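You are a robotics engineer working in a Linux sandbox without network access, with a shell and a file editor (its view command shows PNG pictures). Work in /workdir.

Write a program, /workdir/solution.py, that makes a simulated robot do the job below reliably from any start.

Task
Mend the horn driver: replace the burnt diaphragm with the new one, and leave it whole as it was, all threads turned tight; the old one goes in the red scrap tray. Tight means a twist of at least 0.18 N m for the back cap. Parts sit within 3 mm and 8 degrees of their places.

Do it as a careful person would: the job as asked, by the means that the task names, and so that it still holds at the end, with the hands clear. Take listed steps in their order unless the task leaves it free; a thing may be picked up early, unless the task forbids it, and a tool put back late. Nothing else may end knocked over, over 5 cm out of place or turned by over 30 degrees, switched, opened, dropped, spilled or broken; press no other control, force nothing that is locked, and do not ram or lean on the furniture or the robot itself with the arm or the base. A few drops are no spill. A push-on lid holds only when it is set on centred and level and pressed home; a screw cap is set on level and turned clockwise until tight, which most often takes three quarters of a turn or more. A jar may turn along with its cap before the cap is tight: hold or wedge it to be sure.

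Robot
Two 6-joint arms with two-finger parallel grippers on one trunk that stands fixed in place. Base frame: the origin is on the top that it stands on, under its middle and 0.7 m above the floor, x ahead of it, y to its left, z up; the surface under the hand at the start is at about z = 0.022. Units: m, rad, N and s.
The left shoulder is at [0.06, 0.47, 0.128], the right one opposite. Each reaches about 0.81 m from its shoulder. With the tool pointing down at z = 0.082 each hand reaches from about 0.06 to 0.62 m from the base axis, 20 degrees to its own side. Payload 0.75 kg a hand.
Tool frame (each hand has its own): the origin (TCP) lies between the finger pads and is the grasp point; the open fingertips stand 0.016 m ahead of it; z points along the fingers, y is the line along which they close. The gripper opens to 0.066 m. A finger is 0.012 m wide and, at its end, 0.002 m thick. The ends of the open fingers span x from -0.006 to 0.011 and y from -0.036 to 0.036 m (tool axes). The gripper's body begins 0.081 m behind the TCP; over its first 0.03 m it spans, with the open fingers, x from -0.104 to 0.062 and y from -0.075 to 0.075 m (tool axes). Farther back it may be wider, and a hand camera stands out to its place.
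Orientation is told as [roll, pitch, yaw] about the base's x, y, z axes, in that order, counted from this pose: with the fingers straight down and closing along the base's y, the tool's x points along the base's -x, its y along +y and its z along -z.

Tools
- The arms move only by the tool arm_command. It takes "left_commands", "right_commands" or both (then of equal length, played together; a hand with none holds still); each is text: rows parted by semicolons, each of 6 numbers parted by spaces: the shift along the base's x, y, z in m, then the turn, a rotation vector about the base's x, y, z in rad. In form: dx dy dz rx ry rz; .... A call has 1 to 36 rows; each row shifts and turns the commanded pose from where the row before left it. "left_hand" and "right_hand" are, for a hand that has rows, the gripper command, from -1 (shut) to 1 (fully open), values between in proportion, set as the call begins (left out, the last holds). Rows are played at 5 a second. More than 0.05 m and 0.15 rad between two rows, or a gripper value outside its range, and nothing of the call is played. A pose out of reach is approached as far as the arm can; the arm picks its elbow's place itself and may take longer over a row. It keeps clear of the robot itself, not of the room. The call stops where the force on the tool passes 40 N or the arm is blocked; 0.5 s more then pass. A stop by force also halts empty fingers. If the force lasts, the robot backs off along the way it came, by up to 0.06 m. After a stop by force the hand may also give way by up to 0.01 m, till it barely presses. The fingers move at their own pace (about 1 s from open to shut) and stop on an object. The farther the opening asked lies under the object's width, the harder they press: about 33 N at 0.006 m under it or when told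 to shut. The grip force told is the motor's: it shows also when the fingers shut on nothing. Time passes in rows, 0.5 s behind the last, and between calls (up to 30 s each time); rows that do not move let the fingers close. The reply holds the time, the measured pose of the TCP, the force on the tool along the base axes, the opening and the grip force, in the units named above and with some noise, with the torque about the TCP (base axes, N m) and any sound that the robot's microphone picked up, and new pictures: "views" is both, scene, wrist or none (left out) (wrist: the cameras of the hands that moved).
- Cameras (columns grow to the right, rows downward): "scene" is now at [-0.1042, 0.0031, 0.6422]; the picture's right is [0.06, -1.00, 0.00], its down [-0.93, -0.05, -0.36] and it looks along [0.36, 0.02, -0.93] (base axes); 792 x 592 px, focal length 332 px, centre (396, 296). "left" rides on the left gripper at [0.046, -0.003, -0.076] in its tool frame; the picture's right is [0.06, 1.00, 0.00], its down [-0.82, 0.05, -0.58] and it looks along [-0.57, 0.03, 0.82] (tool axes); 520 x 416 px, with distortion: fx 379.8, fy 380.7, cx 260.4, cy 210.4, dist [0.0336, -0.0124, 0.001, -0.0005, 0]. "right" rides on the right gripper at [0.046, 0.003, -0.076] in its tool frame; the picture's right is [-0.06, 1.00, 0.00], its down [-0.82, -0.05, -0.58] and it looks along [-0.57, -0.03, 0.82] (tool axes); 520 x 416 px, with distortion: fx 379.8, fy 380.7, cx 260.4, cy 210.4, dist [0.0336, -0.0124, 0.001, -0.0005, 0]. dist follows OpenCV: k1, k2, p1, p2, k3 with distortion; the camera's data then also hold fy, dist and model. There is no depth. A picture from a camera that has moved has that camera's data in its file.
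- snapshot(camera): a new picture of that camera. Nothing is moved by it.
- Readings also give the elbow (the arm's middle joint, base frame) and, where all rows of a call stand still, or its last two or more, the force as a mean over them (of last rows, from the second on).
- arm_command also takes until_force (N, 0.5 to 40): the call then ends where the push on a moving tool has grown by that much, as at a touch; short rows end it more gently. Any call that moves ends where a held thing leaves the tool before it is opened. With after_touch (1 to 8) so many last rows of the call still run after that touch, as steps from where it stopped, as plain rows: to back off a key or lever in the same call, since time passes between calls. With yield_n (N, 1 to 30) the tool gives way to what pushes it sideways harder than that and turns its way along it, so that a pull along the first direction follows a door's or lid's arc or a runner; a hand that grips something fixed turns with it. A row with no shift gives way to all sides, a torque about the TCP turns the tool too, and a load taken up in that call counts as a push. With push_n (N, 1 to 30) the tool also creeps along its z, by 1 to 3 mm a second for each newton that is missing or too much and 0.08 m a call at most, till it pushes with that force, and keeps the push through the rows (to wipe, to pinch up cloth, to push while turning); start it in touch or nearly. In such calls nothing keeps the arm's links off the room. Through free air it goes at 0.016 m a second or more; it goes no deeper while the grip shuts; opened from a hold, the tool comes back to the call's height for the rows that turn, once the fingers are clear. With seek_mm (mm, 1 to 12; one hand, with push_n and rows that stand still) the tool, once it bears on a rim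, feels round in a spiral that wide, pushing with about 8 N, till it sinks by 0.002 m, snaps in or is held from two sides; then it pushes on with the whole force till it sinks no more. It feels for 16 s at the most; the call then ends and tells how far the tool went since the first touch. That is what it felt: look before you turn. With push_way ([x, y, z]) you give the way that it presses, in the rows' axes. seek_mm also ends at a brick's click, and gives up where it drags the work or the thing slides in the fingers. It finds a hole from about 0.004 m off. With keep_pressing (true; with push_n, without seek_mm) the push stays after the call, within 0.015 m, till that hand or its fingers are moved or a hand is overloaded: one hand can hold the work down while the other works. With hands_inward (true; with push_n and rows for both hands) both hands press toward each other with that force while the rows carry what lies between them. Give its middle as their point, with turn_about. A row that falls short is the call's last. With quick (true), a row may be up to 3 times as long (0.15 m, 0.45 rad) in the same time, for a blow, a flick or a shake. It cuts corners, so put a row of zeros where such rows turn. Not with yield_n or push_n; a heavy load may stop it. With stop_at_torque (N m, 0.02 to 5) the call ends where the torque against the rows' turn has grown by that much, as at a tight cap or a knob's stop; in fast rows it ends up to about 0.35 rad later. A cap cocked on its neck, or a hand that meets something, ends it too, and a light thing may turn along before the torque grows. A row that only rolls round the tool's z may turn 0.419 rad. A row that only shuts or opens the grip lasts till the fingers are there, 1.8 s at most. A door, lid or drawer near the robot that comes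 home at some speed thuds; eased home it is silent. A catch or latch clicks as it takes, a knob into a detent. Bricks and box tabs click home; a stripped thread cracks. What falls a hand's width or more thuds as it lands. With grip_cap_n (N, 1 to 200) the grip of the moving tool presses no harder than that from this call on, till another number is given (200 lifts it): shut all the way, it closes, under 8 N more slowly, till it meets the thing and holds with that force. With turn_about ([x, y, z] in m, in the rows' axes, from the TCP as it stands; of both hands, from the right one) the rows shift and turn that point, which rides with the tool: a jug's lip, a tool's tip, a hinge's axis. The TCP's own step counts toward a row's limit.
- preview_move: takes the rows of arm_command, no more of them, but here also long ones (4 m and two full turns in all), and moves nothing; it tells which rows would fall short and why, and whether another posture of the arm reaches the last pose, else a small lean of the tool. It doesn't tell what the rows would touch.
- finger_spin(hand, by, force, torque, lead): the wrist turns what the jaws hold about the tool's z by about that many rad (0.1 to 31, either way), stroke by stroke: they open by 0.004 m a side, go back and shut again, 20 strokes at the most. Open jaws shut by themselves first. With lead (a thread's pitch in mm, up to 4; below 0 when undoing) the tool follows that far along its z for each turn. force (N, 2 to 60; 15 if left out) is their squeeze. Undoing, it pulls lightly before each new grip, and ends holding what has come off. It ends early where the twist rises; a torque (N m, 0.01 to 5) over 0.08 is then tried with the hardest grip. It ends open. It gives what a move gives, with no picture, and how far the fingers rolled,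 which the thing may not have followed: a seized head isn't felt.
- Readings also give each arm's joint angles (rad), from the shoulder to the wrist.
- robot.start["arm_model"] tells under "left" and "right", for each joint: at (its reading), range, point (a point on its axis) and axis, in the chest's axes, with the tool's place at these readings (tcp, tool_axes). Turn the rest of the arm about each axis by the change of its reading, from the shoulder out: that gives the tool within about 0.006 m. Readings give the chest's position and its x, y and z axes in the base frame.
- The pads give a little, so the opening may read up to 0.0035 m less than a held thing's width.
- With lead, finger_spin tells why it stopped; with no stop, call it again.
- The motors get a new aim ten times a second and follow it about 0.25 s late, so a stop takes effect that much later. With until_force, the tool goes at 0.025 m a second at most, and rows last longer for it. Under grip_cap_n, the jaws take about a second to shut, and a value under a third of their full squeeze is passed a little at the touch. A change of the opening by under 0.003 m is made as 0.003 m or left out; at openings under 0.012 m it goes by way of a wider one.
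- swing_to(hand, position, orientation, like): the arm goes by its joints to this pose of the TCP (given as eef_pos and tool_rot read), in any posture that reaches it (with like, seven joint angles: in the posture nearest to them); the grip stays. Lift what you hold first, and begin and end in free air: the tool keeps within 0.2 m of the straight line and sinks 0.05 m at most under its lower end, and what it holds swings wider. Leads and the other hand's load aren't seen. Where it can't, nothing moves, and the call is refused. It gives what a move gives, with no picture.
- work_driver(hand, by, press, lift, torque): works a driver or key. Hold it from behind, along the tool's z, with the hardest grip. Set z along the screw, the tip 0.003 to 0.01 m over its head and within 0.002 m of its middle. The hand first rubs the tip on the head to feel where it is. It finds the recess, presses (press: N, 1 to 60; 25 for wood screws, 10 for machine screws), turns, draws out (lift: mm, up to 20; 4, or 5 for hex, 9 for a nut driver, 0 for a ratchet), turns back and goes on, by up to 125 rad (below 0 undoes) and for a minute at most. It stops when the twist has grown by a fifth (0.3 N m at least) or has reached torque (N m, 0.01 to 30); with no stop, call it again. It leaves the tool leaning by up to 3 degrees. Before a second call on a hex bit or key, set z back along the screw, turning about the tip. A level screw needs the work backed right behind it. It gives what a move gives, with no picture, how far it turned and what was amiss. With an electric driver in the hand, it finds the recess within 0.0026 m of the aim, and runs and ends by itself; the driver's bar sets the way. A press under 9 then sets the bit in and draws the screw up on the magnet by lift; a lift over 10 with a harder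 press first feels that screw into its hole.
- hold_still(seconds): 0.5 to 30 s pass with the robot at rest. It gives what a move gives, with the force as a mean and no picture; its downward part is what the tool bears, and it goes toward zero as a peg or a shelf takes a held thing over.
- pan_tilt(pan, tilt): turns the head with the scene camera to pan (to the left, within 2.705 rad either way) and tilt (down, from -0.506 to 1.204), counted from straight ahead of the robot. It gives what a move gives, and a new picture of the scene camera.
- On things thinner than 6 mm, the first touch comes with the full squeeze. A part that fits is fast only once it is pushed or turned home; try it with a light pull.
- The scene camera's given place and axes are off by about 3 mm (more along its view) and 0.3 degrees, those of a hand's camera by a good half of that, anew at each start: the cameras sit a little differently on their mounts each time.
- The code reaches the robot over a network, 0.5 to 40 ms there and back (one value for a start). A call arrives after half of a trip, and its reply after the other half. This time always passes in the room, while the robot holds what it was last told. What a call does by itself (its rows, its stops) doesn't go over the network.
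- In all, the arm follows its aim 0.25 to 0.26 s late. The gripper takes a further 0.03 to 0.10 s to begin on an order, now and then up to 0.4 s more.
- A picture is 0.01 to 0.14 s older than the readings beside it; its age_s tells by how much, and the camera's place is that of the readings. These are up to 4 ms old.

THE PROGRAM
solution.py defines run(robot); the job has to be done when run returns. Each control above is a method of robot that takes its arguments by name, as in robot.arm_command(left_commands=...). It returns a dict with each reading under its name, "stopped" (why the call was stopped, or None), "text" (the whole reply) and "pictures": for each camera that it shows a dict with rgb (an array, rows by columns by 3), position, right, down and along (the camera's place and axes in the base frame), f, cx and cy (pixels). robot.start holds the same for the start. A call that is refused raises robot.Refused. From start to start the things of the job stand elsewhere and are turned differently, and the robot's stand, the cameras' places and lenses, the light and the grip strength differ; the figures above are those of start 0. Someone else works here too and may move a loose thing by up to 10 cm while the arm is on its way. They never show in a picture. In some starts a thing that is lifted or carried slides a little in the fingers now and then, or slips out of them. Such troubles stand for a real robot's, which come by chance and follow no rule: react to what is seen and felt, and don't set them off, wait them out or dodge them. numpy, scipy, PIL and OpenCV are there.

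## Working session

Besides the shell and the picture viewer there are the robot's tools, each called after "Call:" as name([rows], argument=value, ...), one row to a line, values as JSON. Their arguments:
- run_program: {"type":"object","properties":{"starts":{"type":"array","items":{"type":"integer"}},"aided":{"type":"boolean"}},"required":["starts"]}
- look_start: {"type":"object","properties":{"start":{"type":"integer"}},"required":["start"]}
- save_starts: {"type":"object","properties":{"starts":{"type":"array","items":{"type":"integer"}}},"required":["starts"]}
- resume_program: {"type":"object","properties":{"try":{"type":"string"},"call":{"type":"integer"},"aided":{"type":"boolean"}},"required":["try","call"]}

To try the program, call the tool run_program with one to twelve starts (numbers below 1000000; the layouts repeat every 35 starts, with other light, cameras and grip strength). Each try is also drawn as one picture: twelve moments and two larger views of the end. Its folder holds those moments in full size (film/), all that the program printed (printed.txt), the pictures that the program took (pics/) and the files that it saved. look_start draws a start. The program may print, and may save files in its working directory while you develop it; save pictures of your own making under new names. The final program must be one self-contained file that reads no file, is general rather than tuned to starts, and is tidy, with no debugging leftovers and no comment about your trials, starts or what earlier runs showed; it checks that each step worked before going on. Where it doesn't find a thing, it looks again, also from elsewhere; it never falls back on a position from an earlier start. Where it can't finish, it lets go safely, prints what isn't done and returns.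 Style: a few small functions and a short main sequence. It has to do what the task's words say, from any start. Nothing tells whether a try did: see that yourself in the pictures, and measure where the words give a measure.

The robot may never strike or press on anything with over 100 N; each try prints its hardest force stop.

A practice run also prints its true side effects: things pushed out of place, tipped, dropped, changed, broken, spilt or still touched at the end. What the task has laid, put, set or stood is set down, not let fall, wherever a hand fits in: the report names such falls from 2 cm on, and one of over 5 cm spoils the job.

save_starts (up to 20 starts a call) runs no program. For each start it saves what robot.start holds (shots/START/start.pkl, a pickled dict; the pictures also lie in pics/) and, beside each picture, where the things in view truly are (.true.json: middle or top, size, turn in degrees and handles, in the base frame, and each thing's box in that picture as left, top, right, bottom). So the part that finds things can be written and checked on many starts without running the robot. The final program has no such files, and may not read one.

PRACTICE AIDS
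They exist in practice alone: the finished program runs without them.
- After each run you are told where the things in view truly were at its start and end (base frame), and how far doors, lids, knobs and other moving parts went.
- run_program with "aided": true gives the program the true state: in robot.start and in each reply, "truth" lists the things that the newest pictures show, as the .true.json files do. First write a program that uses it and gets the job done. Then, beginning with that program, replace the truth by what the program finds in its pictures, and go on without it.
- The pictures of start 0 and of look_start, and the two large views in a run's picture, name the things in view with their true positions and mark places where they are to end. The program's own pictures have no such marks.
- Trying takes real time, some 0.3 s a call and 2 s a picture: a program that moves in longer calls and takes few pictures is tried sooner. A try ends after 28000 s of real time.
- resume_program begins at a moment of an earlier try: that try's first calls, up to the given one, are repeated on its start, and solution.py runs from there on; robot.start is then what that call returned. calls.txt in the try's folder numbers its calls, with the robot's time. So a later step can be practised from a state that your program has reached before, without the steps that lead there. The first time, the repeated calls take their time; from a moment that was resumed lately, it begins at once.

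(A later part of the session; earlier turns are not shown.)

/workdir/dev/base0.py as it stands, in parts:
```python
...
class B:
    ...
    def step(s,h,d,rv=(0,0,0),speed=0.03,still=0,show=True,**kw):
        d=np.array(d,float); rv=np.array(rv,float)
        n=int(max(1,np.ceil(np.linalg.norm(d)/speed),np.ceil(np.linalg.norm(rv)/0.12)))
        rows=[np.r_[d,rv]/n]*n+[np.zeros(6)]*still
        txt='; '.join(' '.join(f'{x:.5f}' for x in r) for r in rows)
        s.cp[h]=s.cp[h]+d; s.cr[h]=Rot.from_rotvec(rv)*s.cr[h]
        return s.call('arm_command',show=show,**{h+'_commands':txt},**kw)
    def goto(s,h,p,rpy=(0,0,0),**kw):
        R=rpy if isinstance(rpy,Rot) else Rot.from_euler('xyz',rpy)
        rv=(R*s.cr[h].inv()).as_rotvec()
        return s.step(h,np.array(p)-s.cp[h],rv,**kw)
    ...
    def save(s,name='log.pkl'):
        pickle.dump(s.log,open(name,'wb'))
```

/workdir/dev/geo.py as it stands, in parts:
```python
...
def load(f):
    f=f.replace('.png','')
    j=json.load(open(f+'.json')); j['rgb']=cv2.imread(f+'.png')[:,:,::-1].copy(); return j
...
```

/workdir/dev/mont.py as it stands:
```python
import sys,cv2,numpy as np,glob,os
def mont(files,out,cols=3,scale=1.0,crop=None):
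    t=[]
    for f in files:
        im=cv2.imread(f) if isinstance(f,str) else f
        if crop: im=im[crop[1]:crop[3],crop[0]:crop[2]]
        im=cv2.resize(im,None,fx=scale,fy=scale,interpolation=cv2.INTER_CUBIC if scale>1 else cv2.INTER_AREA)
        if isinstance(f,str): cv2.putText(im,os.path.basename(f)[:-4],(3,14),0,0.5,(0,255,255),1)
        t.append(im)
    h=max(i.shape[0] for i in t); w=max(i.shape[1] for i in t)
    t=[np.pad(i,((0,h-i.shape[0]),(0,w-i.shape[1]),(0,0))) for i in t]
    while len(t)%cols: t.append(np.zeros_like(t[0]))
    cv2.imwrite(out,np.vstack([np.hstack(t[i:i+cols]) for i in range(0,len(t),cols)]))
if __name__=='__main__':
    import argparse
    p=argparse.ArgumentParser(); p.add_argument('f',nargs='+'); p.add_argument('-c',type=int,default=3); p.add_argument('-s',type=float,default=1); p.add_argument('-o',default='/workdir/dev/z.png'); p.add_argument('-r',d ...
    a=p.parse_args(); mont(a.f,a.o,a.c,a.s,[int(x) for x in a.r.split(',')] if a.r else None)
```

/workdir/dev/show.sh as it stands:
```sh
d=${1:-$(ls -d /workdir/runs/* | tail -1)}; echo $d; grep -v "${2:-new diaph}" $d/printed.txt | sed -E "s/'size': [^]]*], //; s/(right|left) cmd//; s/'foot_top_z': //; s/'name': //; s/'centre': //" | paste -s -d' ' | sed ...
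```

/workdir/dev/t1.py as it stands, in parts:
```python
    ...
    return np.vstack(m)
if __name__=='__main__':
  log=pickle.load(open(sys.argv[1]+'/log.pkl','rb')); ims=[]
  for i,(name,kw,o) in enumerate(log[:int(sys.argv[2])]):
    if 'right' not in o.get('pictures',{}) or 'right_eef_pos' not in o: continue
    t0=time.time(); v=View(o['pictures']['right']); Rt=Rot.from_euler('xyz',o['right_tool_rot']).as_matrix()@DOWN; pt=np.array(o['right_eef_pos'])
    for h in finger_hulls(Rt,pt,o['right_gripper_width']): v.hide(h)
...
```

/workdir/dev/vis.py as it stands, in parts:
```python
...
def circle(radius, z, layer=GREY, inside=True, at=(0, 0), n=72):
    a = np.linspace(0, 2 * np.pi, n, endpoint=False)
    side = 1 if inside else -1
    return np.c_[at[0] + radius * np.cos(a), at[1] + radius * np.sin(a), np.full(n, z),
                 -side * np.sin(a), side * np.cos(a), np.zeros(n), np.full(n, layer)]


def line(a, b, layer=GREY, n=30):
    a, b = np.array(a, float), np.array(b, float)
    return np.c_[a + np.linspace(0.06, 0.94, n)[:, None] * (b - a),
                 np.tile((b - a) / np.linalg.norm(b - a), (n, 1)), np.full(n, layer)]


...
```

```bash
cd /workdir; bash dev/show.sh | cut -c1-330; cd $(ls -d /workdir/runs/* | tail -1)/pics; python3 /workdir/dev/mont.py $(ls *right.png *left.png | sort| tail -9) -c 3
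```

```text
/workdir/runs/008_start0
1 >>  {} t 177.1  [ 0.1385 -0.0455 0.1035] [0.024 0.045 0.37 ] pos [0.1373, -0.0445, 0.1] [-0.023, 0.063, 0.373] F [1.2, 4.6, 0.3] M [-0.1, 0.01, 0.02] w 0.0614 0.1 T {'back cap', [0.14, -0.05, 0.073], 'yaw': 167.0, 'tilt': 0, [0.051, 0.096]}
2 >>  {} t 178.3  [ 0.1385 -0.0455 0.0965] [0.024 0.045 0.37 ] pos [0.1379, -0.0439, 0.097] [-0.014, 0.058, 0.37] F [0.9, 3.1, 0.8] M [-0.14, -0.02, 0.02] w 0.0614 0.0 T {'back cap', [0.14, -0.05, 0.073], 'yaw': 167.0, 'tilt': 0, [0.051, 0.096]}
3 >>  {'right_hand': -1, 'views': 'wrist'} t 179.8  [ 0.1385 -0.0455 0.0965] [0.024 0.045 0.37 ] pos [0.139, -0.045, 0.0959] [-0.016, 0.061, 0.361] F [0.0, 1.9, 3.3] M [-0.02, -0.06, 0.02] w 0.0406 33.2 T {'back cap', [0.14, -0.05, 0.074], 'yaw': 168.0, 'tilt': 1, [0.051, 0.097]}
4 >>  {'views': 'wrist'} t 181.6  [ 0.1385 -0.0455 0.1045] [0.024 0.045 0.37 ] pos [0.1388, -0.0462, 0.0981] [-0.022, 0.065, 0.361] F [0.8, 2.4, -1.4] M [0.02, 0.06, -0.01] w 0.0406 33.3 T {'back cap', [0.14, -0.051, 0.076], 'yaw': 168.0, 'tilt': 1, [0.053, 0.099]}
5 >>  {} t 183.3  [ 0.1385 -0.0455 0.1125] [0.024 0.045 0.37 ] pos [0.1383, -0.047, 0.1016] [-0.031, 0.07, 0.36] F [0.2, -0.4, -4.0] M [0.11, 0.03, 0.0] w 0.0406 32.8 T {'back cap', [0.139, -0.052, 0.079], 'yaw': 168.0, 'tilt': 1, [0.056, 0.103]}
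6 >>  {'views': 'wrist'} t 185.5  [ 0.1385 -0.0455 0.1425] [0.024 0.045 0.37 ] pos [0.1381, -0.0459, 0.1312] [-0.031, 0.072, 0.363] F [-0.2, 0.4, -2.4] M [0.13, 0.02, -0.01] w 0.0406 33.5 T {'back cap', [0.139, -0.051, 0.109], 'yaw': 168.0, 'tilt': 1, [0.085, 0.132]}
7 >>  {'views': 'wrist'} t 187.4  [ 0.1085 -0.0855 0.1425] [0.024 0.045 0.37 ] pos [0.1093, -0.0839, 0.1383] [-0.023, 0.061, 0.363] F [0.9, 6.9, 0.1] M [-0.11, 0.05, 0.02] w 0.0406 33.4 T {'back cap', [0.11, -0.089, 0.115], 'yaw': 168.0, 'tilt': 1, [0.092, 0.139]}
8 >>  {'views': 'both'} t 189.6  [ 0.1385 -0.2355 0.1725] [0.024 0.045 0.37 ] pos [0.138, -0.2314, 0.1757] [-0.006, 0.056, 0.361] F [1.3, 4.3, -0.4] M [0.12, 0.0, -0.04] w 0.0406 33.1 T {'back cap', [0.137, -0.235, 0.151], 'yaw': 168.0, 'tilt': 1, [0.128, 0.174]} T {'burnt diaphragm', [0.14, -0.05, 0.059], 'yaw': -90.0, 'tilt': 
9 >>  {'views': 'wrist'} t 192.8  [ 0.1 -0.05 0.17] [-0. 0. 0.] pos [0.1021, -0.0476, 0.1647] [0.005, -0.007, 0.002] F [-0.6, 8.3, -2.8] M [-0.11, -0.03, -0.04] w 0.066 0.1 T {'back cap', [0.137, -0.235, 0.151], 'yaw': 168.0, 'tilt': 1, [0.128, 0.174]} T {'burnt diaphragm', [0.14, -0.05, 0.059], 'yaw': -90.0, 'tilt': 0, [0.054, 
10 >>  {'views': 'wrist'} t 194.1  [ 0.11 -0.05 0.13] [0. 0. 0.] pos [0.1113, -0.0493, 0.1269] [0.0, -0.009, 0.003] F [0.8, -3.4, 3.5] M [0.11, 0.03, 0.06] w 0.066 0.1 T {'back cap', [0.136, -0.236, 0.151], 'yaw': 168.0, 'tilt': 1, [0.128, 0.174]} T {'burnt diaphragm', [0.14, -0.05, 0.059], 'yaw': -90.0, 'tilt': 0, [0.054, 0.064
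11 >>  {'views': 'wrist'} t 195.5  [ 0.135 -0.05 0.1 ] [0. 0. 0.] pos [0.1364, -0.0487, 0.099] [-0.003, -0.009, 0.005] F [0.8, -1.2, 2.5] M [0.13, -0.06, 0.01] w 0.066 0.1 T {'back cap', [0.136, -0.236, 0.151], 'yaw': 168.0, 'tilt': 1, [0.128, 0.174]} T {'burnt diaphragm', [0.14, -0.05, 0.059], 'yaw': -90.0, 'tilt': 0, [0.054, 0
12 >>  {'views': 'wrist'} t 196.8  [ 0.11 -0.02 0.1 ] [0. 0. 0.] pos [0.1102, -0.0179, 0.0851] [0.024, -0.005, 0.0] F [0.6, -6.4, -0.8] M [-0.03, -0.01, 0.01] w 0.066 0.0 T {'back cap', [0.136, -0.236, 0.151], 'yaw': 168.0, 'tilt': 1, [0.128, 0.173]} T {'burnt diaphragm', [0.14, -0.05, 0.059], 'yaw': -91.0, 'tilt': 0, [0.054, 0.
13 >>  {'views': 'wrist'} t 200.2  [0.14 0.01 0.1 ] [ 0. 0. -1.4] pos [0.1393, 0.0108, 0.0874] [-0.009, 0.028, -1.398] F [1.7, -7.0, -0.7] M [0.07, 0.0, 0.02] w 0.066 0.2 T {'back cap', [0.136, -0.236, 0.151], 'yaw': 168.0, 'tilt': 0, [0.128, 0.173]} T {'burnt diaphragm', [0.14, -0.05, 0.059], 'yaw': -91.0, 'tilt': 0, [0.054, 0.
```

View /workdir/dev/z.png

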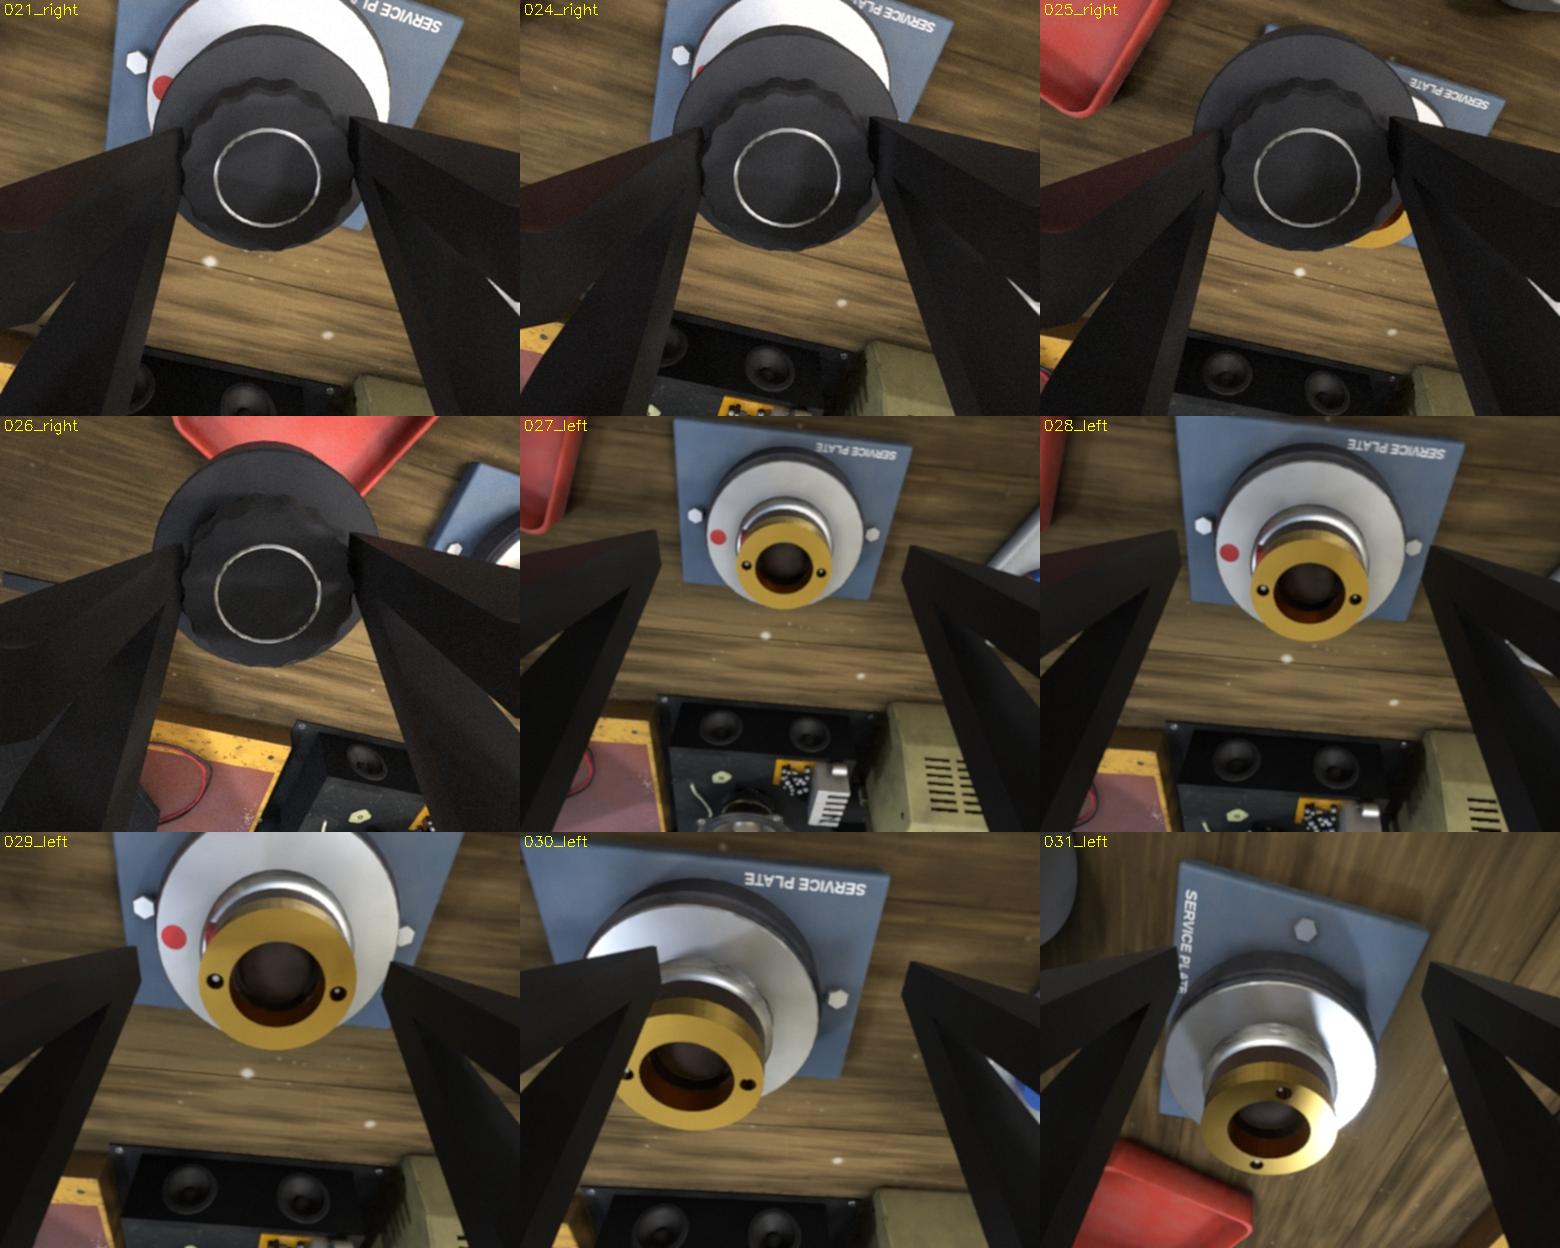

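```bash
cd /workdir; python3 - <<'E'
import pickle
log=pickle.load(open('runs/008_start0/log.pkl','rb'))
for t in log[10][2]['truth']:
    if t['name'] in('clamp ring','burnt diaphragm','horn driver magnet','white parts tray','red scrap tray','scrap','black rubber strip'): print(t)
for t in log[8][2]['truth']:
    if t['name'] in('white parts tray','red scrap tray'): print(t)
E
cd runs/008_start0/pics; python3 - <<'E'
import cv2,numpy as np
def c(f,x,y): 
    a=cv2.imread(f)[y:y+200,x:x+200]; return cv2.resize((255*(a/255.)**.75).astype(np.uint8),None,fx=3.8,fy=3.8,interpolation=cv2.INTER_CUBIC)
cv2.imwrite('/workdir/dev/z.png',np.vstack([np.hstack([c('029_left.png',170,25),c('031_left.png',130,160)]),np.hstack([c('030_left.png',70,110),c('028_left.png',170,40)])]))
E
```

```text
{'name': 'clamp ring', 'centre': [0.14, -0.05, 0.069], 'size': [0.045, 0.045, 0.009], 'yaw': -90.0, 'tilt': 0, 'foot_top_z': [0.064, 0.073]}
{'name': 'burnt diaphragm', 'centre': [0.14, -0.05, 0.059], 'size': [0.045, 0.045, 0.01], 'yaw': -90.0, 'tilt': 0, 'foot_top_z': [0.054, 0.064]}
{'name': 'scrap', 'top': [0.091, -0.221, 0.004], 'size': [0.104, 0.104], 'yaw': -114.0}
{'name': 'horn driver magnet', 'centre': [0.14, -0.05, 0.036], 'size': [0.13, 0.1, 0.071], 'yaw': -90.0, 'tilt': 0, 'foot_top_z': [0.0, 0.071]}
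{'name': 'red scrap tray', 'centre': [0.091, -0.221, 0.013], 'size': [0.11, 0.11, 0.025], 'yaw': -114.0, 'tilt': 0, 'foot_top_z': [0.0, 0.025]}
{'name': 'black rubber strip', 'centre': [0.248, -0.349, 0.002], 'size': [0.079, 0.014, 0.003], 'yaw': -89.0, 'tilt': 1, 'foot_top_z': [0.0, 0.003]}
{'name': 'white parts tray', 'centre': [0.158, 0.181, 0.007], 'size': [0.17, 0.16, 0.013], 'yaw': -109.0, 'tilt': 0, 'foot_top_z': [0.0, 0.013]}
{'name': 'red scrap tray', 'centre': [0.091, -0.221, 0.013], 'size': [0.11, 0.11, 0.025], 'yaw': -114.0, 'tilt': 0, 'foot_top_z': [0.0, 0.025]}
{'name': 'white parts tray', 'centre': [0.158, 0.181, 0.007], 'size': [0.17, 0.16, 0.013], 'yaw': -109.0, 'tilt': 0, 'foot_top_z': [0.0, 0.013]}
```

View /workdir/dev/z.png

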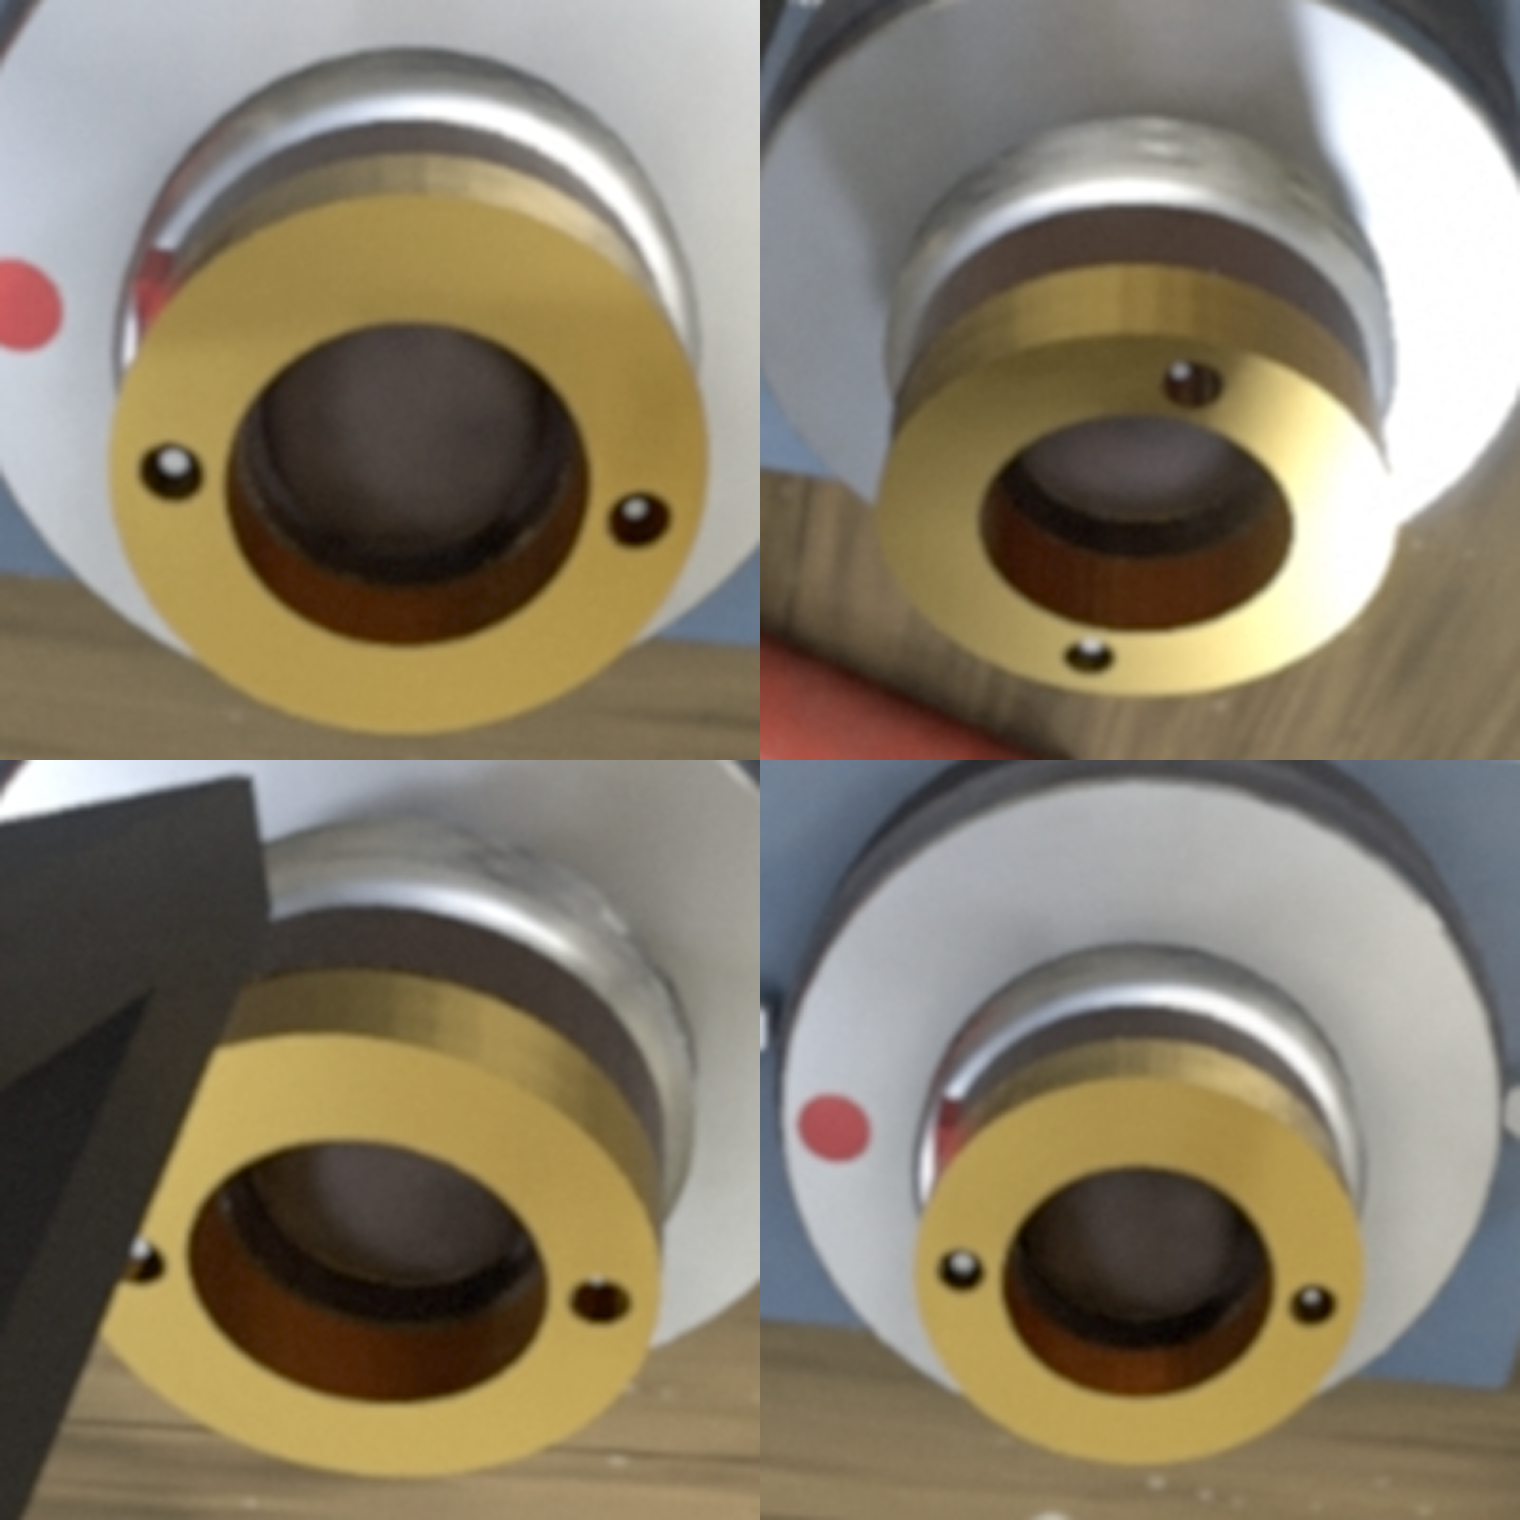

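```bash
cd /workdir; cat dev/base0.py > solution.py; cat >> solution.py <<'E'
def run(robot):
    b=B(robot)
    cy=[t for t in robot.start['truth'] if t['name']=='back cap'][0]['centre'][1]
    rec=[]
    def st(h,d,rv=(0,0,0),**kw):
        b.step(h,d,rv,show=False,**kw); rec.append((h,b.cp[h].copy(),b.cr[h].as_rotvec(),{k:v for k,v in b.last.items() if k.startswith(h) or k=='clock'}))
    b.goto('left',[0.17,0.25,0.26],show=False)
    b.goto('right',[0.16,-0.25,0.28],show=False)
    for h,s in (('right',1),('left',-1)):
        b.goto(h,[0.135,cy,0.16],[0,0,-1.2*s],still=2,views='wrist',show=False)
        b.step(h,[0,0,0],[0,0,3.1*s],still=2,views='wrist',show=False)
        b.step(h,[0,0,0],[0,0,-1.9*s],still=2,views='wrist',show=False)
        for ax,n,d in ((2,7,0.003),(1,5,0.003),(0,4,0.002)):
            for sg in (-1,1):
                for k in range(n): st(h,np.eye(3)[ax]*d*sg,**({'views':'wrist'} if k==n-1 else {}))
        for k in range(3): st(h,[0,0,0],still=9)
        b.goto(h,[0.16,-0.25*s,0.26],show=False)
    b.save(); pickle.dump((robot.start['arm_model'],rec),open('rec.pkl','wb'))
E
```

```text
(no output)
```

Call:
run_program(starts=[1,8,3,4], aided=true)

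```text
start 1: the program ran to its end; ended at 98 s after 80 calls; force stops 0; side effects: none; picture: runs/009_start1/film.png
truly, at the start (base frame, m): new diaphragm middle [0.14, 0.127, 0.01], turned -118.0 degrees; back cap middle [0.14, -0.05, 0.067], turned -90.0 degrees; scrap top [0.098, -0.233, 0.004], turned -58.0 degrees; radio volume knob middle [0.341, 0.11, 0.106], turned to 0.0 degrees (shut 0.0, open 270.0); radio tuning knob middle [0.341, 0.133, 0.106], turned to 0.0 degrees (shut 0.0, open 270.0); radio tone knob middle [0.341, 0.156, 0.106], turned to 0.0 degrees (shut 0.0, open 270.0); amplifier board middle [0.356, -0.003, 0.066], turned -90.0 degrees; radio mode slider middle [0.34, 0.195, 0.104], slid to 0.0 (shut 0.0, open 0.012); blue amplifier lead middle [0.401, 0.009, 0.054]; three-inch woofer middle [0.399, -0.056, 0.067], turned -78.0 degrees; terminal tag middle [0.364, -0.082, 0.051], turned -40.0 degrees; small transformer middle [0.468, -0.007, 0.063], turned -132.0 degrees; portable radio middle [0.365, 0.196, 0.057], turned -90.0 degrees; subwoofer cabinet middle [0.407, -0.373, 0.109], turned -54.0 degrees; square speaker box middle [0.405, -0.047, 0.026], turned -90.0 degrees; short cream wire middle [0.409, -0.099, 0.051], turned -90.0 degrees
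truly, at the end (base frame, m): new diaphragm middle [0.14, 0.127, 0.01], turned -118.0 degrees; back cap middle [0.14, -0.05, 0.067], turned -90.0 degrees; scrap top [0.098, -0.233, 0.004], turned -58.0 degrees; radio tone knob middle [0.341, 0.156, 0.106], turned to 0.0 degrees (shut 0.0, open 270.0); red scrap tray middle [0.098, -0.233, 0.013], turned -58.0 degrees; radio tuning knob middle [0.341, 0.133, 0.106], turned to 0.0 degrees (shut 0.0, open 270.0); white parts tray middle [0.126, 0.177, 0.007], turned -118.0 degrees; radio volume knob middle [0.341, 0.11, 0.106], turned to 0.0 degrees (shut 0.0, open 270.0); black rubber strip middle [0.248, -0.349, 0.002], turned -89.0 degrees; pink repair ticket middle [0.29, -0.338, 0.001], its own corners [[0.301, -0.302, 0.0], [0.253, -0.337, 0.0], [0.279, -0.374, 0.0], [0.327, -0.339, 0.0]], 100% lying open; portable radio middle [0.365, 0.196, 0.057], turned -90.0 degrees; horn driver magnet middle [0.14, -0.05, 0.036], turned -90.0 degrees; subwoofer cabinet middle [0.407, -0.373, 0.109], turned -54.0 degrees; blue cable hank middle [0.433, 0.256, 0.062], turned -90.0 degrees; terminal tag middle [0.364, -0.082, 0.051], turned -40.0 degrees; new four-inch woofer middle [0.31, 0.45, 0.024], turned -90.0 degrees
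truly, parts that move: radio volume knob turns from 0 (shut) to 270 (open) degrees: 0 at the start, 0 to 0 on the way, 0 at the end; radio tuning knob turns from 0 (shut) to 270 (open) degrees: 0 at the start, 0 to 0 on the way, 0 at the end; radio tone knob turns from 0 (shut) to 270 (open) degrees: 0 at the start, 0 to 0 on the way, 0 at the end; radio mode slider slides from 0 (shut) to 12 (open) mm: 0 at the start, 0 to 0 on the way, 0 at the end; right bench drawer slides from 0 (shut) to 280 (open) mm: 0 at the start, 0 to 0 on the way, 0 at the end

start 8: the program ran to its end; ended at 98 s after 80 calls; force stops 0; side effects: none; picture: runs/009_start8/film.png
truly, at the start (base frame, m): new diaphragm middle [0.117, 0.171, 0.01], turned -115.0 degrees; back cap middle [0.14, 0.0, 0.067], turned -90.0 degrees; scrap top [0.138, -0.203, 0.004], turned -72.0 degrees; radio volume knob middle [0.341, 0.16, 0.106], turned to 0.0 degrees (shut 0.0, open 270.0); radio tuning knob middle [0.341, 0.183, 0.106], turned to 0.0 degrees (shut 0.0, open 270.0); radio tone knob middle [0.341, 0.206, 0.106], turned to 0.0 degrees (shut 0.0, open 270.0); radio mode slider middle [0.34, 0.245, 0.104], slid to 0.0 (shut 0.0, open 0.012); amplifier board middle [0.356, 0.047, 0.066], turned -90.0 degrees; blue amplifier lead middle [0.401, 0.059, 0.054]; portable radio middle [0.365, 0.246, 0.057], turned -90.0 degrees; three-inch woofer middle [0.399, -0.006, 0.067], turned -78.0 degrees; blue cable hank middle [0.433, 0.306, 0.062], turned -90.0 degrees; small transformer middle [0.468, 0.043, 0.063], turned -132.0 degrees; terminal tag middle [0.364, -0.032, 0.051], turned -40.0 degrees; subwoofer cabinet middle [0.407, -0.323, 0.109], turned -54.0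 degrees; square speaker box middle [0.405, 0.003, 0.026], turned -90.0 degrees
truly, at the end (base frame, m): new diaphragm middle [0.117, 0.171, 0.01], turned -115.0 degrees; back cap middle [0.14, 0.0, 0.067], turned -90.0 degrees; scrap top [0.138, -0.203, 0.004], turned -72.0 degrees; radio tone knob middle [0.341, 0.206, 0.106], turned to 0.0 degrees (shut 0.0, open 270.0); radio tuning knob middle [0.341, 0.183, 0.106], turned to 0.0 degrees (shut 0.0, open 270.0); radio volume knob middle [0.341, 0.16, 0.106], turned to 0.0 degrees (shut 0.0, open 270.0); red scrap tray middle [0.138, -0.203, 0.013], turned -72.0 degrees; white parts tray middle [0.101, 0.22, 0.007], turned -115.0 degrees; black rubber strip middle [0.248, -0.299, 0.002], turned -89.0 degrees; pink repair ticket middle [0.29, -0.288, 0.001], its own corners [[0.301, -0.252, 0.0], [0.252, -0.287, 0.0], [0.279, -0.324, 0.0], [0.327, -0.289, 0.0]], 100% lying open; subwoofer cabinet middle [0.407, -0.323, 0.109], turned -54.0 degrees; portable radio middle [0.365, 0.246, 0.057], turned -90.0 degrees; blue cable hank middle [0.433, 0.306, 0.062], turned -90.0 degrees; amplifier board middle [0.356, 0.047, 0.066], turned -90.0 degrees; horn driver magnet middle [0.14, 0.0, 0.036], turned -90.0 degrees; black speaker wire middle [0.409, -0.192, 0.024]
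truly, parts that move: radio volume knob turns from 0 (shut) to 270 (open) degrees: 0 at the start, 0 to 0 on the way, 0 at the end; radio tuning knob turns from 0 (shut) to 270 (open) degrees: 0 at the start, 0 to 0 on the way, 0 at the end; radio tone knob turns from 0 (shut) to 270 (open) degrees: 0 at the start, 0 to 0 on the way, 0 at the end; radio mode slider slides from 0 (shut) to 12 (open) mm: 0 at the start, 0 to 0 on the way, 0 at the end; right bench drawer slides from 0 (shut) to 280 (open) mm: 0 at the start, 0 to 0 on the way, 0 at the end

start 3: the program ran to its end; ended at 95 s after 80 calls; force stops 0; side effects: none; picture: runs/009_start3/film.png
truly, at the start (base frame, m): new diaphragm middle [0.123, 0.143, 0.01], turned -88.0 degrees; back cap middle [0.14, -0.05, 0.067], turned -90.0 degrees; scrap top [0.107, -0.221, 0.004], turned -121.0 degrees; radio volume knob middle [0.341, 0.11, 0.106], turned to 0.0 degrees (shut 0.0, open 270.0); amplifier board middle [0.356, -0.003, 0.066], turned -90.0 degrees; radio tuning knob middle [0.341, 0.133, 0.106], turned to 0.0 degrees (shut 0.0, open 270.0); radio tone knob middle [0.341, 0.156, 0.106], turned to 0.0 degrees (shut 0.0, open 270.0); three-inch woofer middle [0.399, -0.056, 0.067], turned -78.0 degrees; blue amplifier lead middle [0.401, 0.009, 0.054]; terminal tag middle [0.364, -0.082, 0.051], turned -40.0 degrees; square speaker box middle [0.405, -0.047, 0.026], turned -90.0 degrees; short cream wire middle [0.409, -0.099, 0.051], turned -90.0 degrees; small transformer middle [0.468, -0.007, 0.063], turned -132.0 degrees; subwoofer cabinet middle [0.407, -0.373, 0.109], turned -54.0 degrees; horn driver magnet middle [0.14, -0.05, 0.036], turned -90.0 degrees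; red crocodile clip middle [0.482, -0.046, 0.053], turned 118.0 degrees
truly, at the end (base frame, m): new diaphragm middle [0.123, 0.143, 0.01], turned -88.0 degrees; back cap middle [0.14, -0.05, 0.067], turned -90.0 degrees; scrap top [0.107, -0.221, 0.004], turned -121.0 degrees; radio tone knob middle [0.341, 0.156, 0.106], turned to 0.0 degrees (shut 0.0, open 270.0); red scrap tray middle [0.107, -0.221, 0.013], turned -121.0 degrees; radio tuning knob middle [0.341, 0.133, 0.106], turned to 0.0 degrees (shut 0.0, open 270.0); radio volume knob middle [0.341, 0.11, 0.106], turned to 0.0 degrees (shut 0.0, open 270.0); white parts tray middle [0.087, 0.18, 0.007], turned -88.0 degrees; black rubber strip middle [0.248, -0.349, 0.002], turned -89.0 degrees; portable radio middle [0.365, 0.196, 0.057], turned -90.0 degrees; pink repair ticket middle [0.29, -0.338, 0.001], its own corners [[0.301, -0.302, 0.0], [0.253, -0.337, 0.0], [0.279, -0.374, 0.0], [0.327, -0.339, 0.0]], 100% lying open; horn driver magnet middle [0.14, -0.05, 0.036], turned -90.0 degrees; subwoofer cabinet middle [0.407, -0.373, 0.109], turned -54.0 degrees; blue cable hank middle [0.433, 0.256, 0.062], turned -90.0 degrees; terminal tag middle [0.364, -0.082, 0.051], turned -40.0 degrees; black speaker wire middle [0.409, -0.242, 0.024]
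truly, parts that move: radio volume knob turns from 0 (shut) to 270 (open) degrees: 0 at the start, 0 to 0 on the way, 0 at the end; radio tuning knob turns from 0 (shut) to 270 (open) degrees: 0 at the start, 0 to 0 on the way, 0 at the end; radio tone knob turns from 0 (shut) to 270 (open) degrees: 0 at the start, 0 to 0 on the way, 0 at the end; right bench drawer slides from 0 (shut) to 280 (open) mm: 0 at the start, 0 to 0 on the way, 0 at the end

start 4: the program ran to its end; ended at 99 s after 80 calls; force stops 0; side effects: none; picture: runs/009_start4/film.png
truly, at the start (base frame, m): new diaphragm middle [0.134, 0.13, 0.01], turned -107.0 degrees; back cap middle [0.14, -0.05, 0.067], turned -90.0 degrees; scrap top [0.127, -0.25, 0.004], turned -81.0 degrees; radio volume knob middle [0.341, 0.11, 0.106], turned to 0.0 degrees (shut 0.0, open 270.0); subwoofer cabinet middle [0.407, -0.373, 0.109], turned -54.0 degrees; radio tuning knob middle [0.341, 0.133, 0.106], turned to 0.0 degrees (shut 0.0, open 270.0); amplifier board middle [0.356, -0.003, 0.066], turned -90.0 degrees; radio tone knob middle [0.341, 0.156, 0.106], turned to 0.0 degrees (shut 0.0, open 270.0); three-inch woofer middle [0.399, -0.056, 0.067], turned -78.0 degrees; blue amplifier lead middle [0.401, 0.009, 0.054]; terminal tag middle [0.364, -0.082, 0.051], turned -40.0 degrees; pink repair ticket middle [0.29, -0.338, 0.001], its own corners [[0.301, -0.302, 0.0], [0.252, -0.337, 0.0], [0.279, -0.374, 0.0], [0.327, -0.339, 0.0]], 100% lying open; black rubber strip middle [0.248, -0.349, 0.002], turned -89.0 degrees; red speaker wire middle [0.409, -0.246, 0.024]; black speaker wire middle [0.409, -0.242, 0.024]; small transformer middle [0.468, -0.007,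 0.063], turned -132.0 degrees
truly, at the end (base frame, m): new diaphragm middle [0.134, 0.13, 0.01], turned -107.0 degrees; back cap middle [0.14, -0.05, 0.067], turned -90.0 degrees; scrap top [0.127, -0.25, 0.004], turned -81.0 degrees; radio tone knob middle [0.341, 0.156, 0.106], turned to 0.0 degrees (shut 0.0, open 270.0); red scrap tray middle [0.127, -0.25, 0.013], turned -81.0 degrees; radio tuning knob middle [0.341, 0.133, 0.106], turned to 0.0 degrees (shut 0.0, open 270.0); radio volume knob middle [0.341, 0.11, 0.106], turned to 0.0 degrees (shut 0.0, open 270.0); white parts tray middle [0.111, 0.177, 0.007], turned -107.0 degrees; black rubber strip middle [0.248, -0.349, 0.002], turned -89.0 degrees; portable radio middle [0.365, 0.196, 0.057], turned -90.0 degrees; horn driver magnet middle [0.14, -0.05, 0.036], turned -90.0 degrees; pink repair ticket middle [0.29, -0.338, 0.001], its own corners [[0.301, -0.302, 0.0], [0.252, -0.337, 0.0], [0.279, -0.374, 0.0], [0.327, -0.339, 0.0]], 100% lying open; subwoofer cabinet middle [0.407, -0.373, 0.109], turned -54.0 degrees; blue cable hank middle [0.433, 0.256, 0.062], turned -90.0 degrees; terminal tag middle [0.364, -0.082, 0.051], turned -40.0 degrees; black speaker wire middle [0.409, -0.242, 0.024]
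truly, parts that move: radio volume knob turns from 0 (shut) to 270 (open) degrees: 0 at the start, 0 to 0 on the way, 0 at the end; radio tuning knob turns from 0 (shut) to 270 (open) degrees: 0 at the start, 0 to 0 on the way, 0 at the end; radio tone knob turns from 0 (shut) to 270 (open) degrees: 0 at the start, 0 to 0 on the way, 0 at the end; right bench drawer slides from 0 (shut) to 280 (open) mm: 0 at the start, 0 to 0 on the way, 0 at the end
```

```bash
ls /workdir/runs
```

```text
003_start0
004_start0
005_start0
006_start0
007_start0
008_start0
009_start1
009_start3
009_start4
009_start8
```

```bash
cd /workdir; cat > dev/h1.py <<'E'
import sys,pickle,numpy as np
from scipy.spatial.transform import Rotation as Rot
import matplotlib; matplotlib.use('Agg'); import matplotlib.pyplot as plt
def jac(m,q,chest=np.array([0,0,.128])):
    R=np.eye(3); t=np.zeros(3); ax=[]; pt=[]
    for i in (0,1,3,4,5,6):
        a=R@m['axis'][i]; p=R@m['point'][i]+t; ax.append(a); pt.append(p)
        r=Rot.from_rotvec(a*(q[i]-m['at'][i])).as_matrix(); R=r@R; t=r@(t-p)+p
    tcp=R@m['tcp']+t
    return np.array([np.r_[np.cross(a,tcp-p),a] for a,p in zip(ax,pt)]).T,tcp+chest
if __name__=='__main__':
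  fig,A=plt.subplots(6,4,figsize=(20,14))
  for c,(s,h) in enumerate([(1,'right'),(1,'left'),(8,'right'),(3,'left')]):
    model,rec=pickle.load(open(f'runs/009_start{s}/rec.pkl','rb'))
    rec=[r for r in rec if r[0]==h]
    J,tcp=jac(model[h],rec[0][3][h+'_joint angles']); 
    if c<2: print(J.round(3),tcp,rec[0][3][h+'_eef_pos'])
    Ji=np.linalg.inv(J); Q=[];E=[]
    for _,cp,cr,o in rec:
        q=np.array(o[h+'_joint angles']); J,_=jac(model[h],q)
        e=np.linalg.solve(J,np.r_[cp-o[h+'_eef_pos'],(Rot.from_rotvec(cr)*Rot.from_euler('xyz',o[h+'_tool_rot']).inv()).as_rotvec()])
        Q.append(q[[0,1,3,4,5,6]]); E.append(e)
    Q=np.array(Q);E=np.array(E); Q-=Q[0]
    for j in range(6):
        A[j,c].plot(Q[:,j]*1e3,'.-',label='meas'); A[j,c].plot((Q+E)[:,j]*1e3,'.-',label='cmd'); A[j,c].plot(E[:,j]*1e3,'k-'); A[j,c].grid(); A[j,c].set_title(f'{s} {h} j{j+1}')
  plt.tight_layout(); plt.savefig('dev/z.png',dpi=75)
E
python3 dev/h1.py
```

```text
Traceback (most recent call last):
  File "/workdir/dev/h1.py", line 3, in <module>
    import matplotlib; matplotlib.use('Agg'); import matplotlib.pyplot as plt
    ^^^^^^^^^^^^^^^^^
ModuleNotFoundError: No module named 'matplotlib'
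```

View /workdir/dev/z.png

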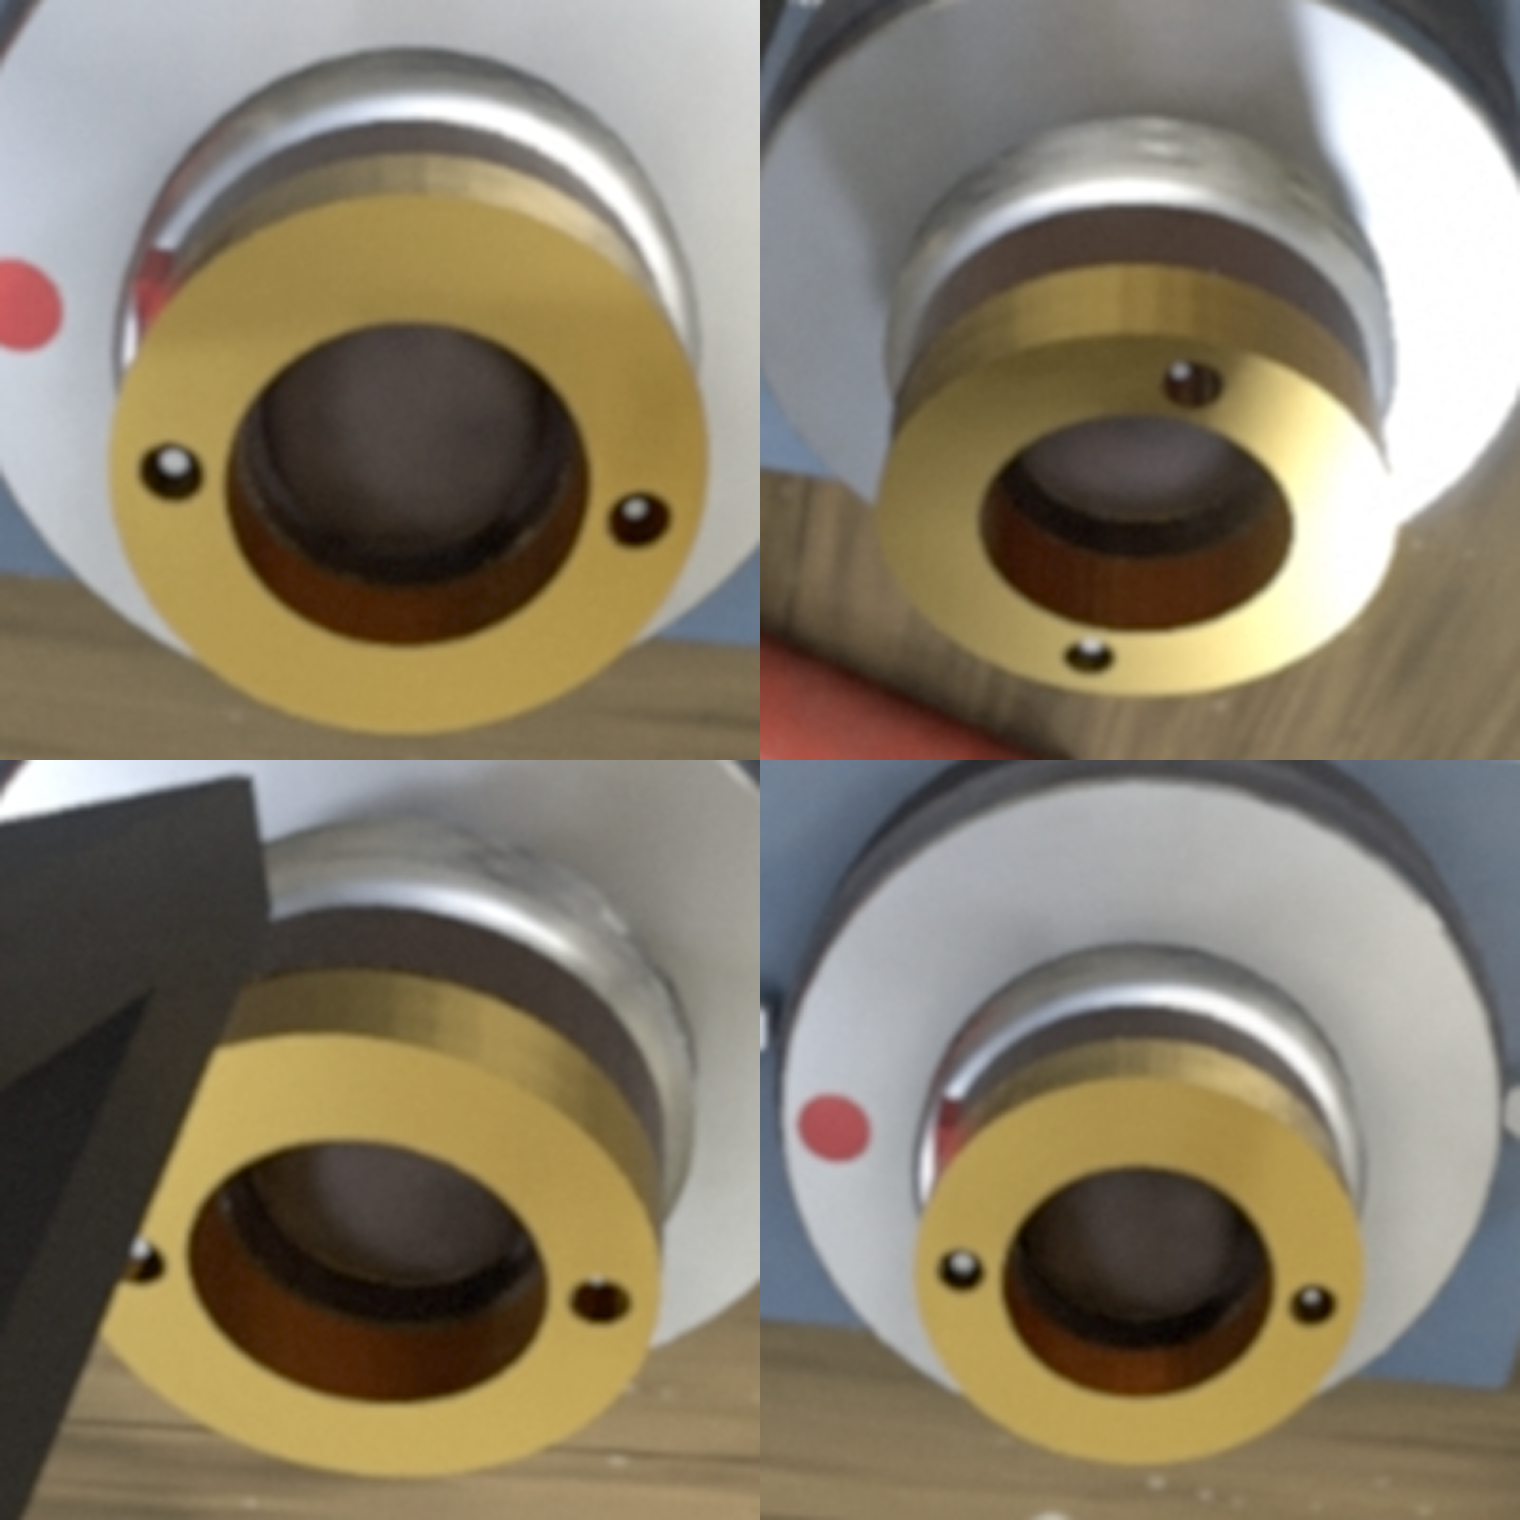

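```bash
cd /workdir; cat > dev/plot.py <<'E'
import cv2,numpy as np
COL=[(200,80,0),(0,130,255),(0,0,0),(0,160,0),(0,0,220),(160,0,160)]
def plot(series,title='',w=380,h=190):
    im=np.full((h,w,3),255,np.uint8); lo=min(np.nanmin(s) for s in series); hi=max(np.nanmax(s) for s in series); lo-=.05*(hi-lo)+1e-6; hi+=.05*(hi-lo)+1e-6
    st=10**np.floor(np.log10((hi-lo)/2)); st*=5 if (hi-lo)/st>14 else 2 if (hi-lo)/st>8 else 1
    Y=lambda v:int((hi-v)/(hi-lo)*(h-1))
    for g in np.arange(np.ceil(lo/st),hi/st)*st:
        cv2.line(im,(0,Y(g)),(w,Y(g)),(215,215,215)); cv2.putText(im,f'{g:g}',(0,Y(g)),0,.35,(90,90,90))
    for s,c in zip(series,COL):
        p=np.array([(25+int(i/max(1,len(s)-1)*(w-30)),Y(v)) for i,v in enumerate(s)])
        cv2.polylines(im,[p],False,c,1,cv2.LINE_AA)
        for u in p: cv2.circle(im,tuple(u),1,c,-1)
    cv2.putText(im,title,(w-130,12),0,.45,(0,0,0)); cv2.rectangle(im,(0,0),(w-1,h-1),(0,0,0)); return im
E
python3 - <<'E'
s=open('/workdir/dev/h1.py').read()
s=s.replace("import matplotlib; matplotlib.use('Agg'); import matplotlib.pyplot as plt","sys.path.insert(0,'dev'); from plot import plot; import cv2")
s=s.replace("  fig,A=plt.subplots(6,4,figsize=(20,14))","  A=[[0]*4 for _ in range(6)]")
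i=s.index("        A[j,c].plot(Q"); s=s[:i]+"        A[j][c]=plot([Q[:,j]*1e3,(Q+E)[:,j]*1e3,E[:,j]*1e3],f'{s} {h} j{j+1}')\n  cv2.imwrite('dev/z.png',np.vstack([np.hstack(r) for r in A]))\n"
open('/workdir/dev/h1.py','w').write(s)
E
python3 dev/h1.py
```

```text
[[-0.419  0.005 -0.043 -0.194 -0.034 -0.   ]
 [ 0.074  0.027 -0.245  0.034 -0.197 -0.   ]
 [ 0.    -0.425 -0.294 -0.001  0.002  0.   ]
 [ 0.    -0.985 -0.985  0.17  -0.985  0.001]
 [ 0.     0.172  0.172  0.972  0.171 -0.009]
 [ 1.     0.     0.    -0.163 -0.003 -1.   ]] [ 0.13373696 -0.05138271  0.15567593] [0.1341, -0.0514, 0.1561]
[[-0.519  0.003 -0.026 -0.197 -0.028  0.   ]
 [-0.075 -0.021  0.182 -0.028  0.198  0.   ]
 [-0.    -0.525 -0.298 -0.001  0.002  0.   ]
 [ 0.     0.99   0.99  -0.141  0.99  -0.002]
 [ 0.     0.141  0.141  0.989  0.142 -0.011]
 [-1.     0.    -0.    -0.054  0.003  1.   ]] [ 0.13483402 -0.04924761  0.14926897] [0.1351, -0.0491, 0.1494]
```

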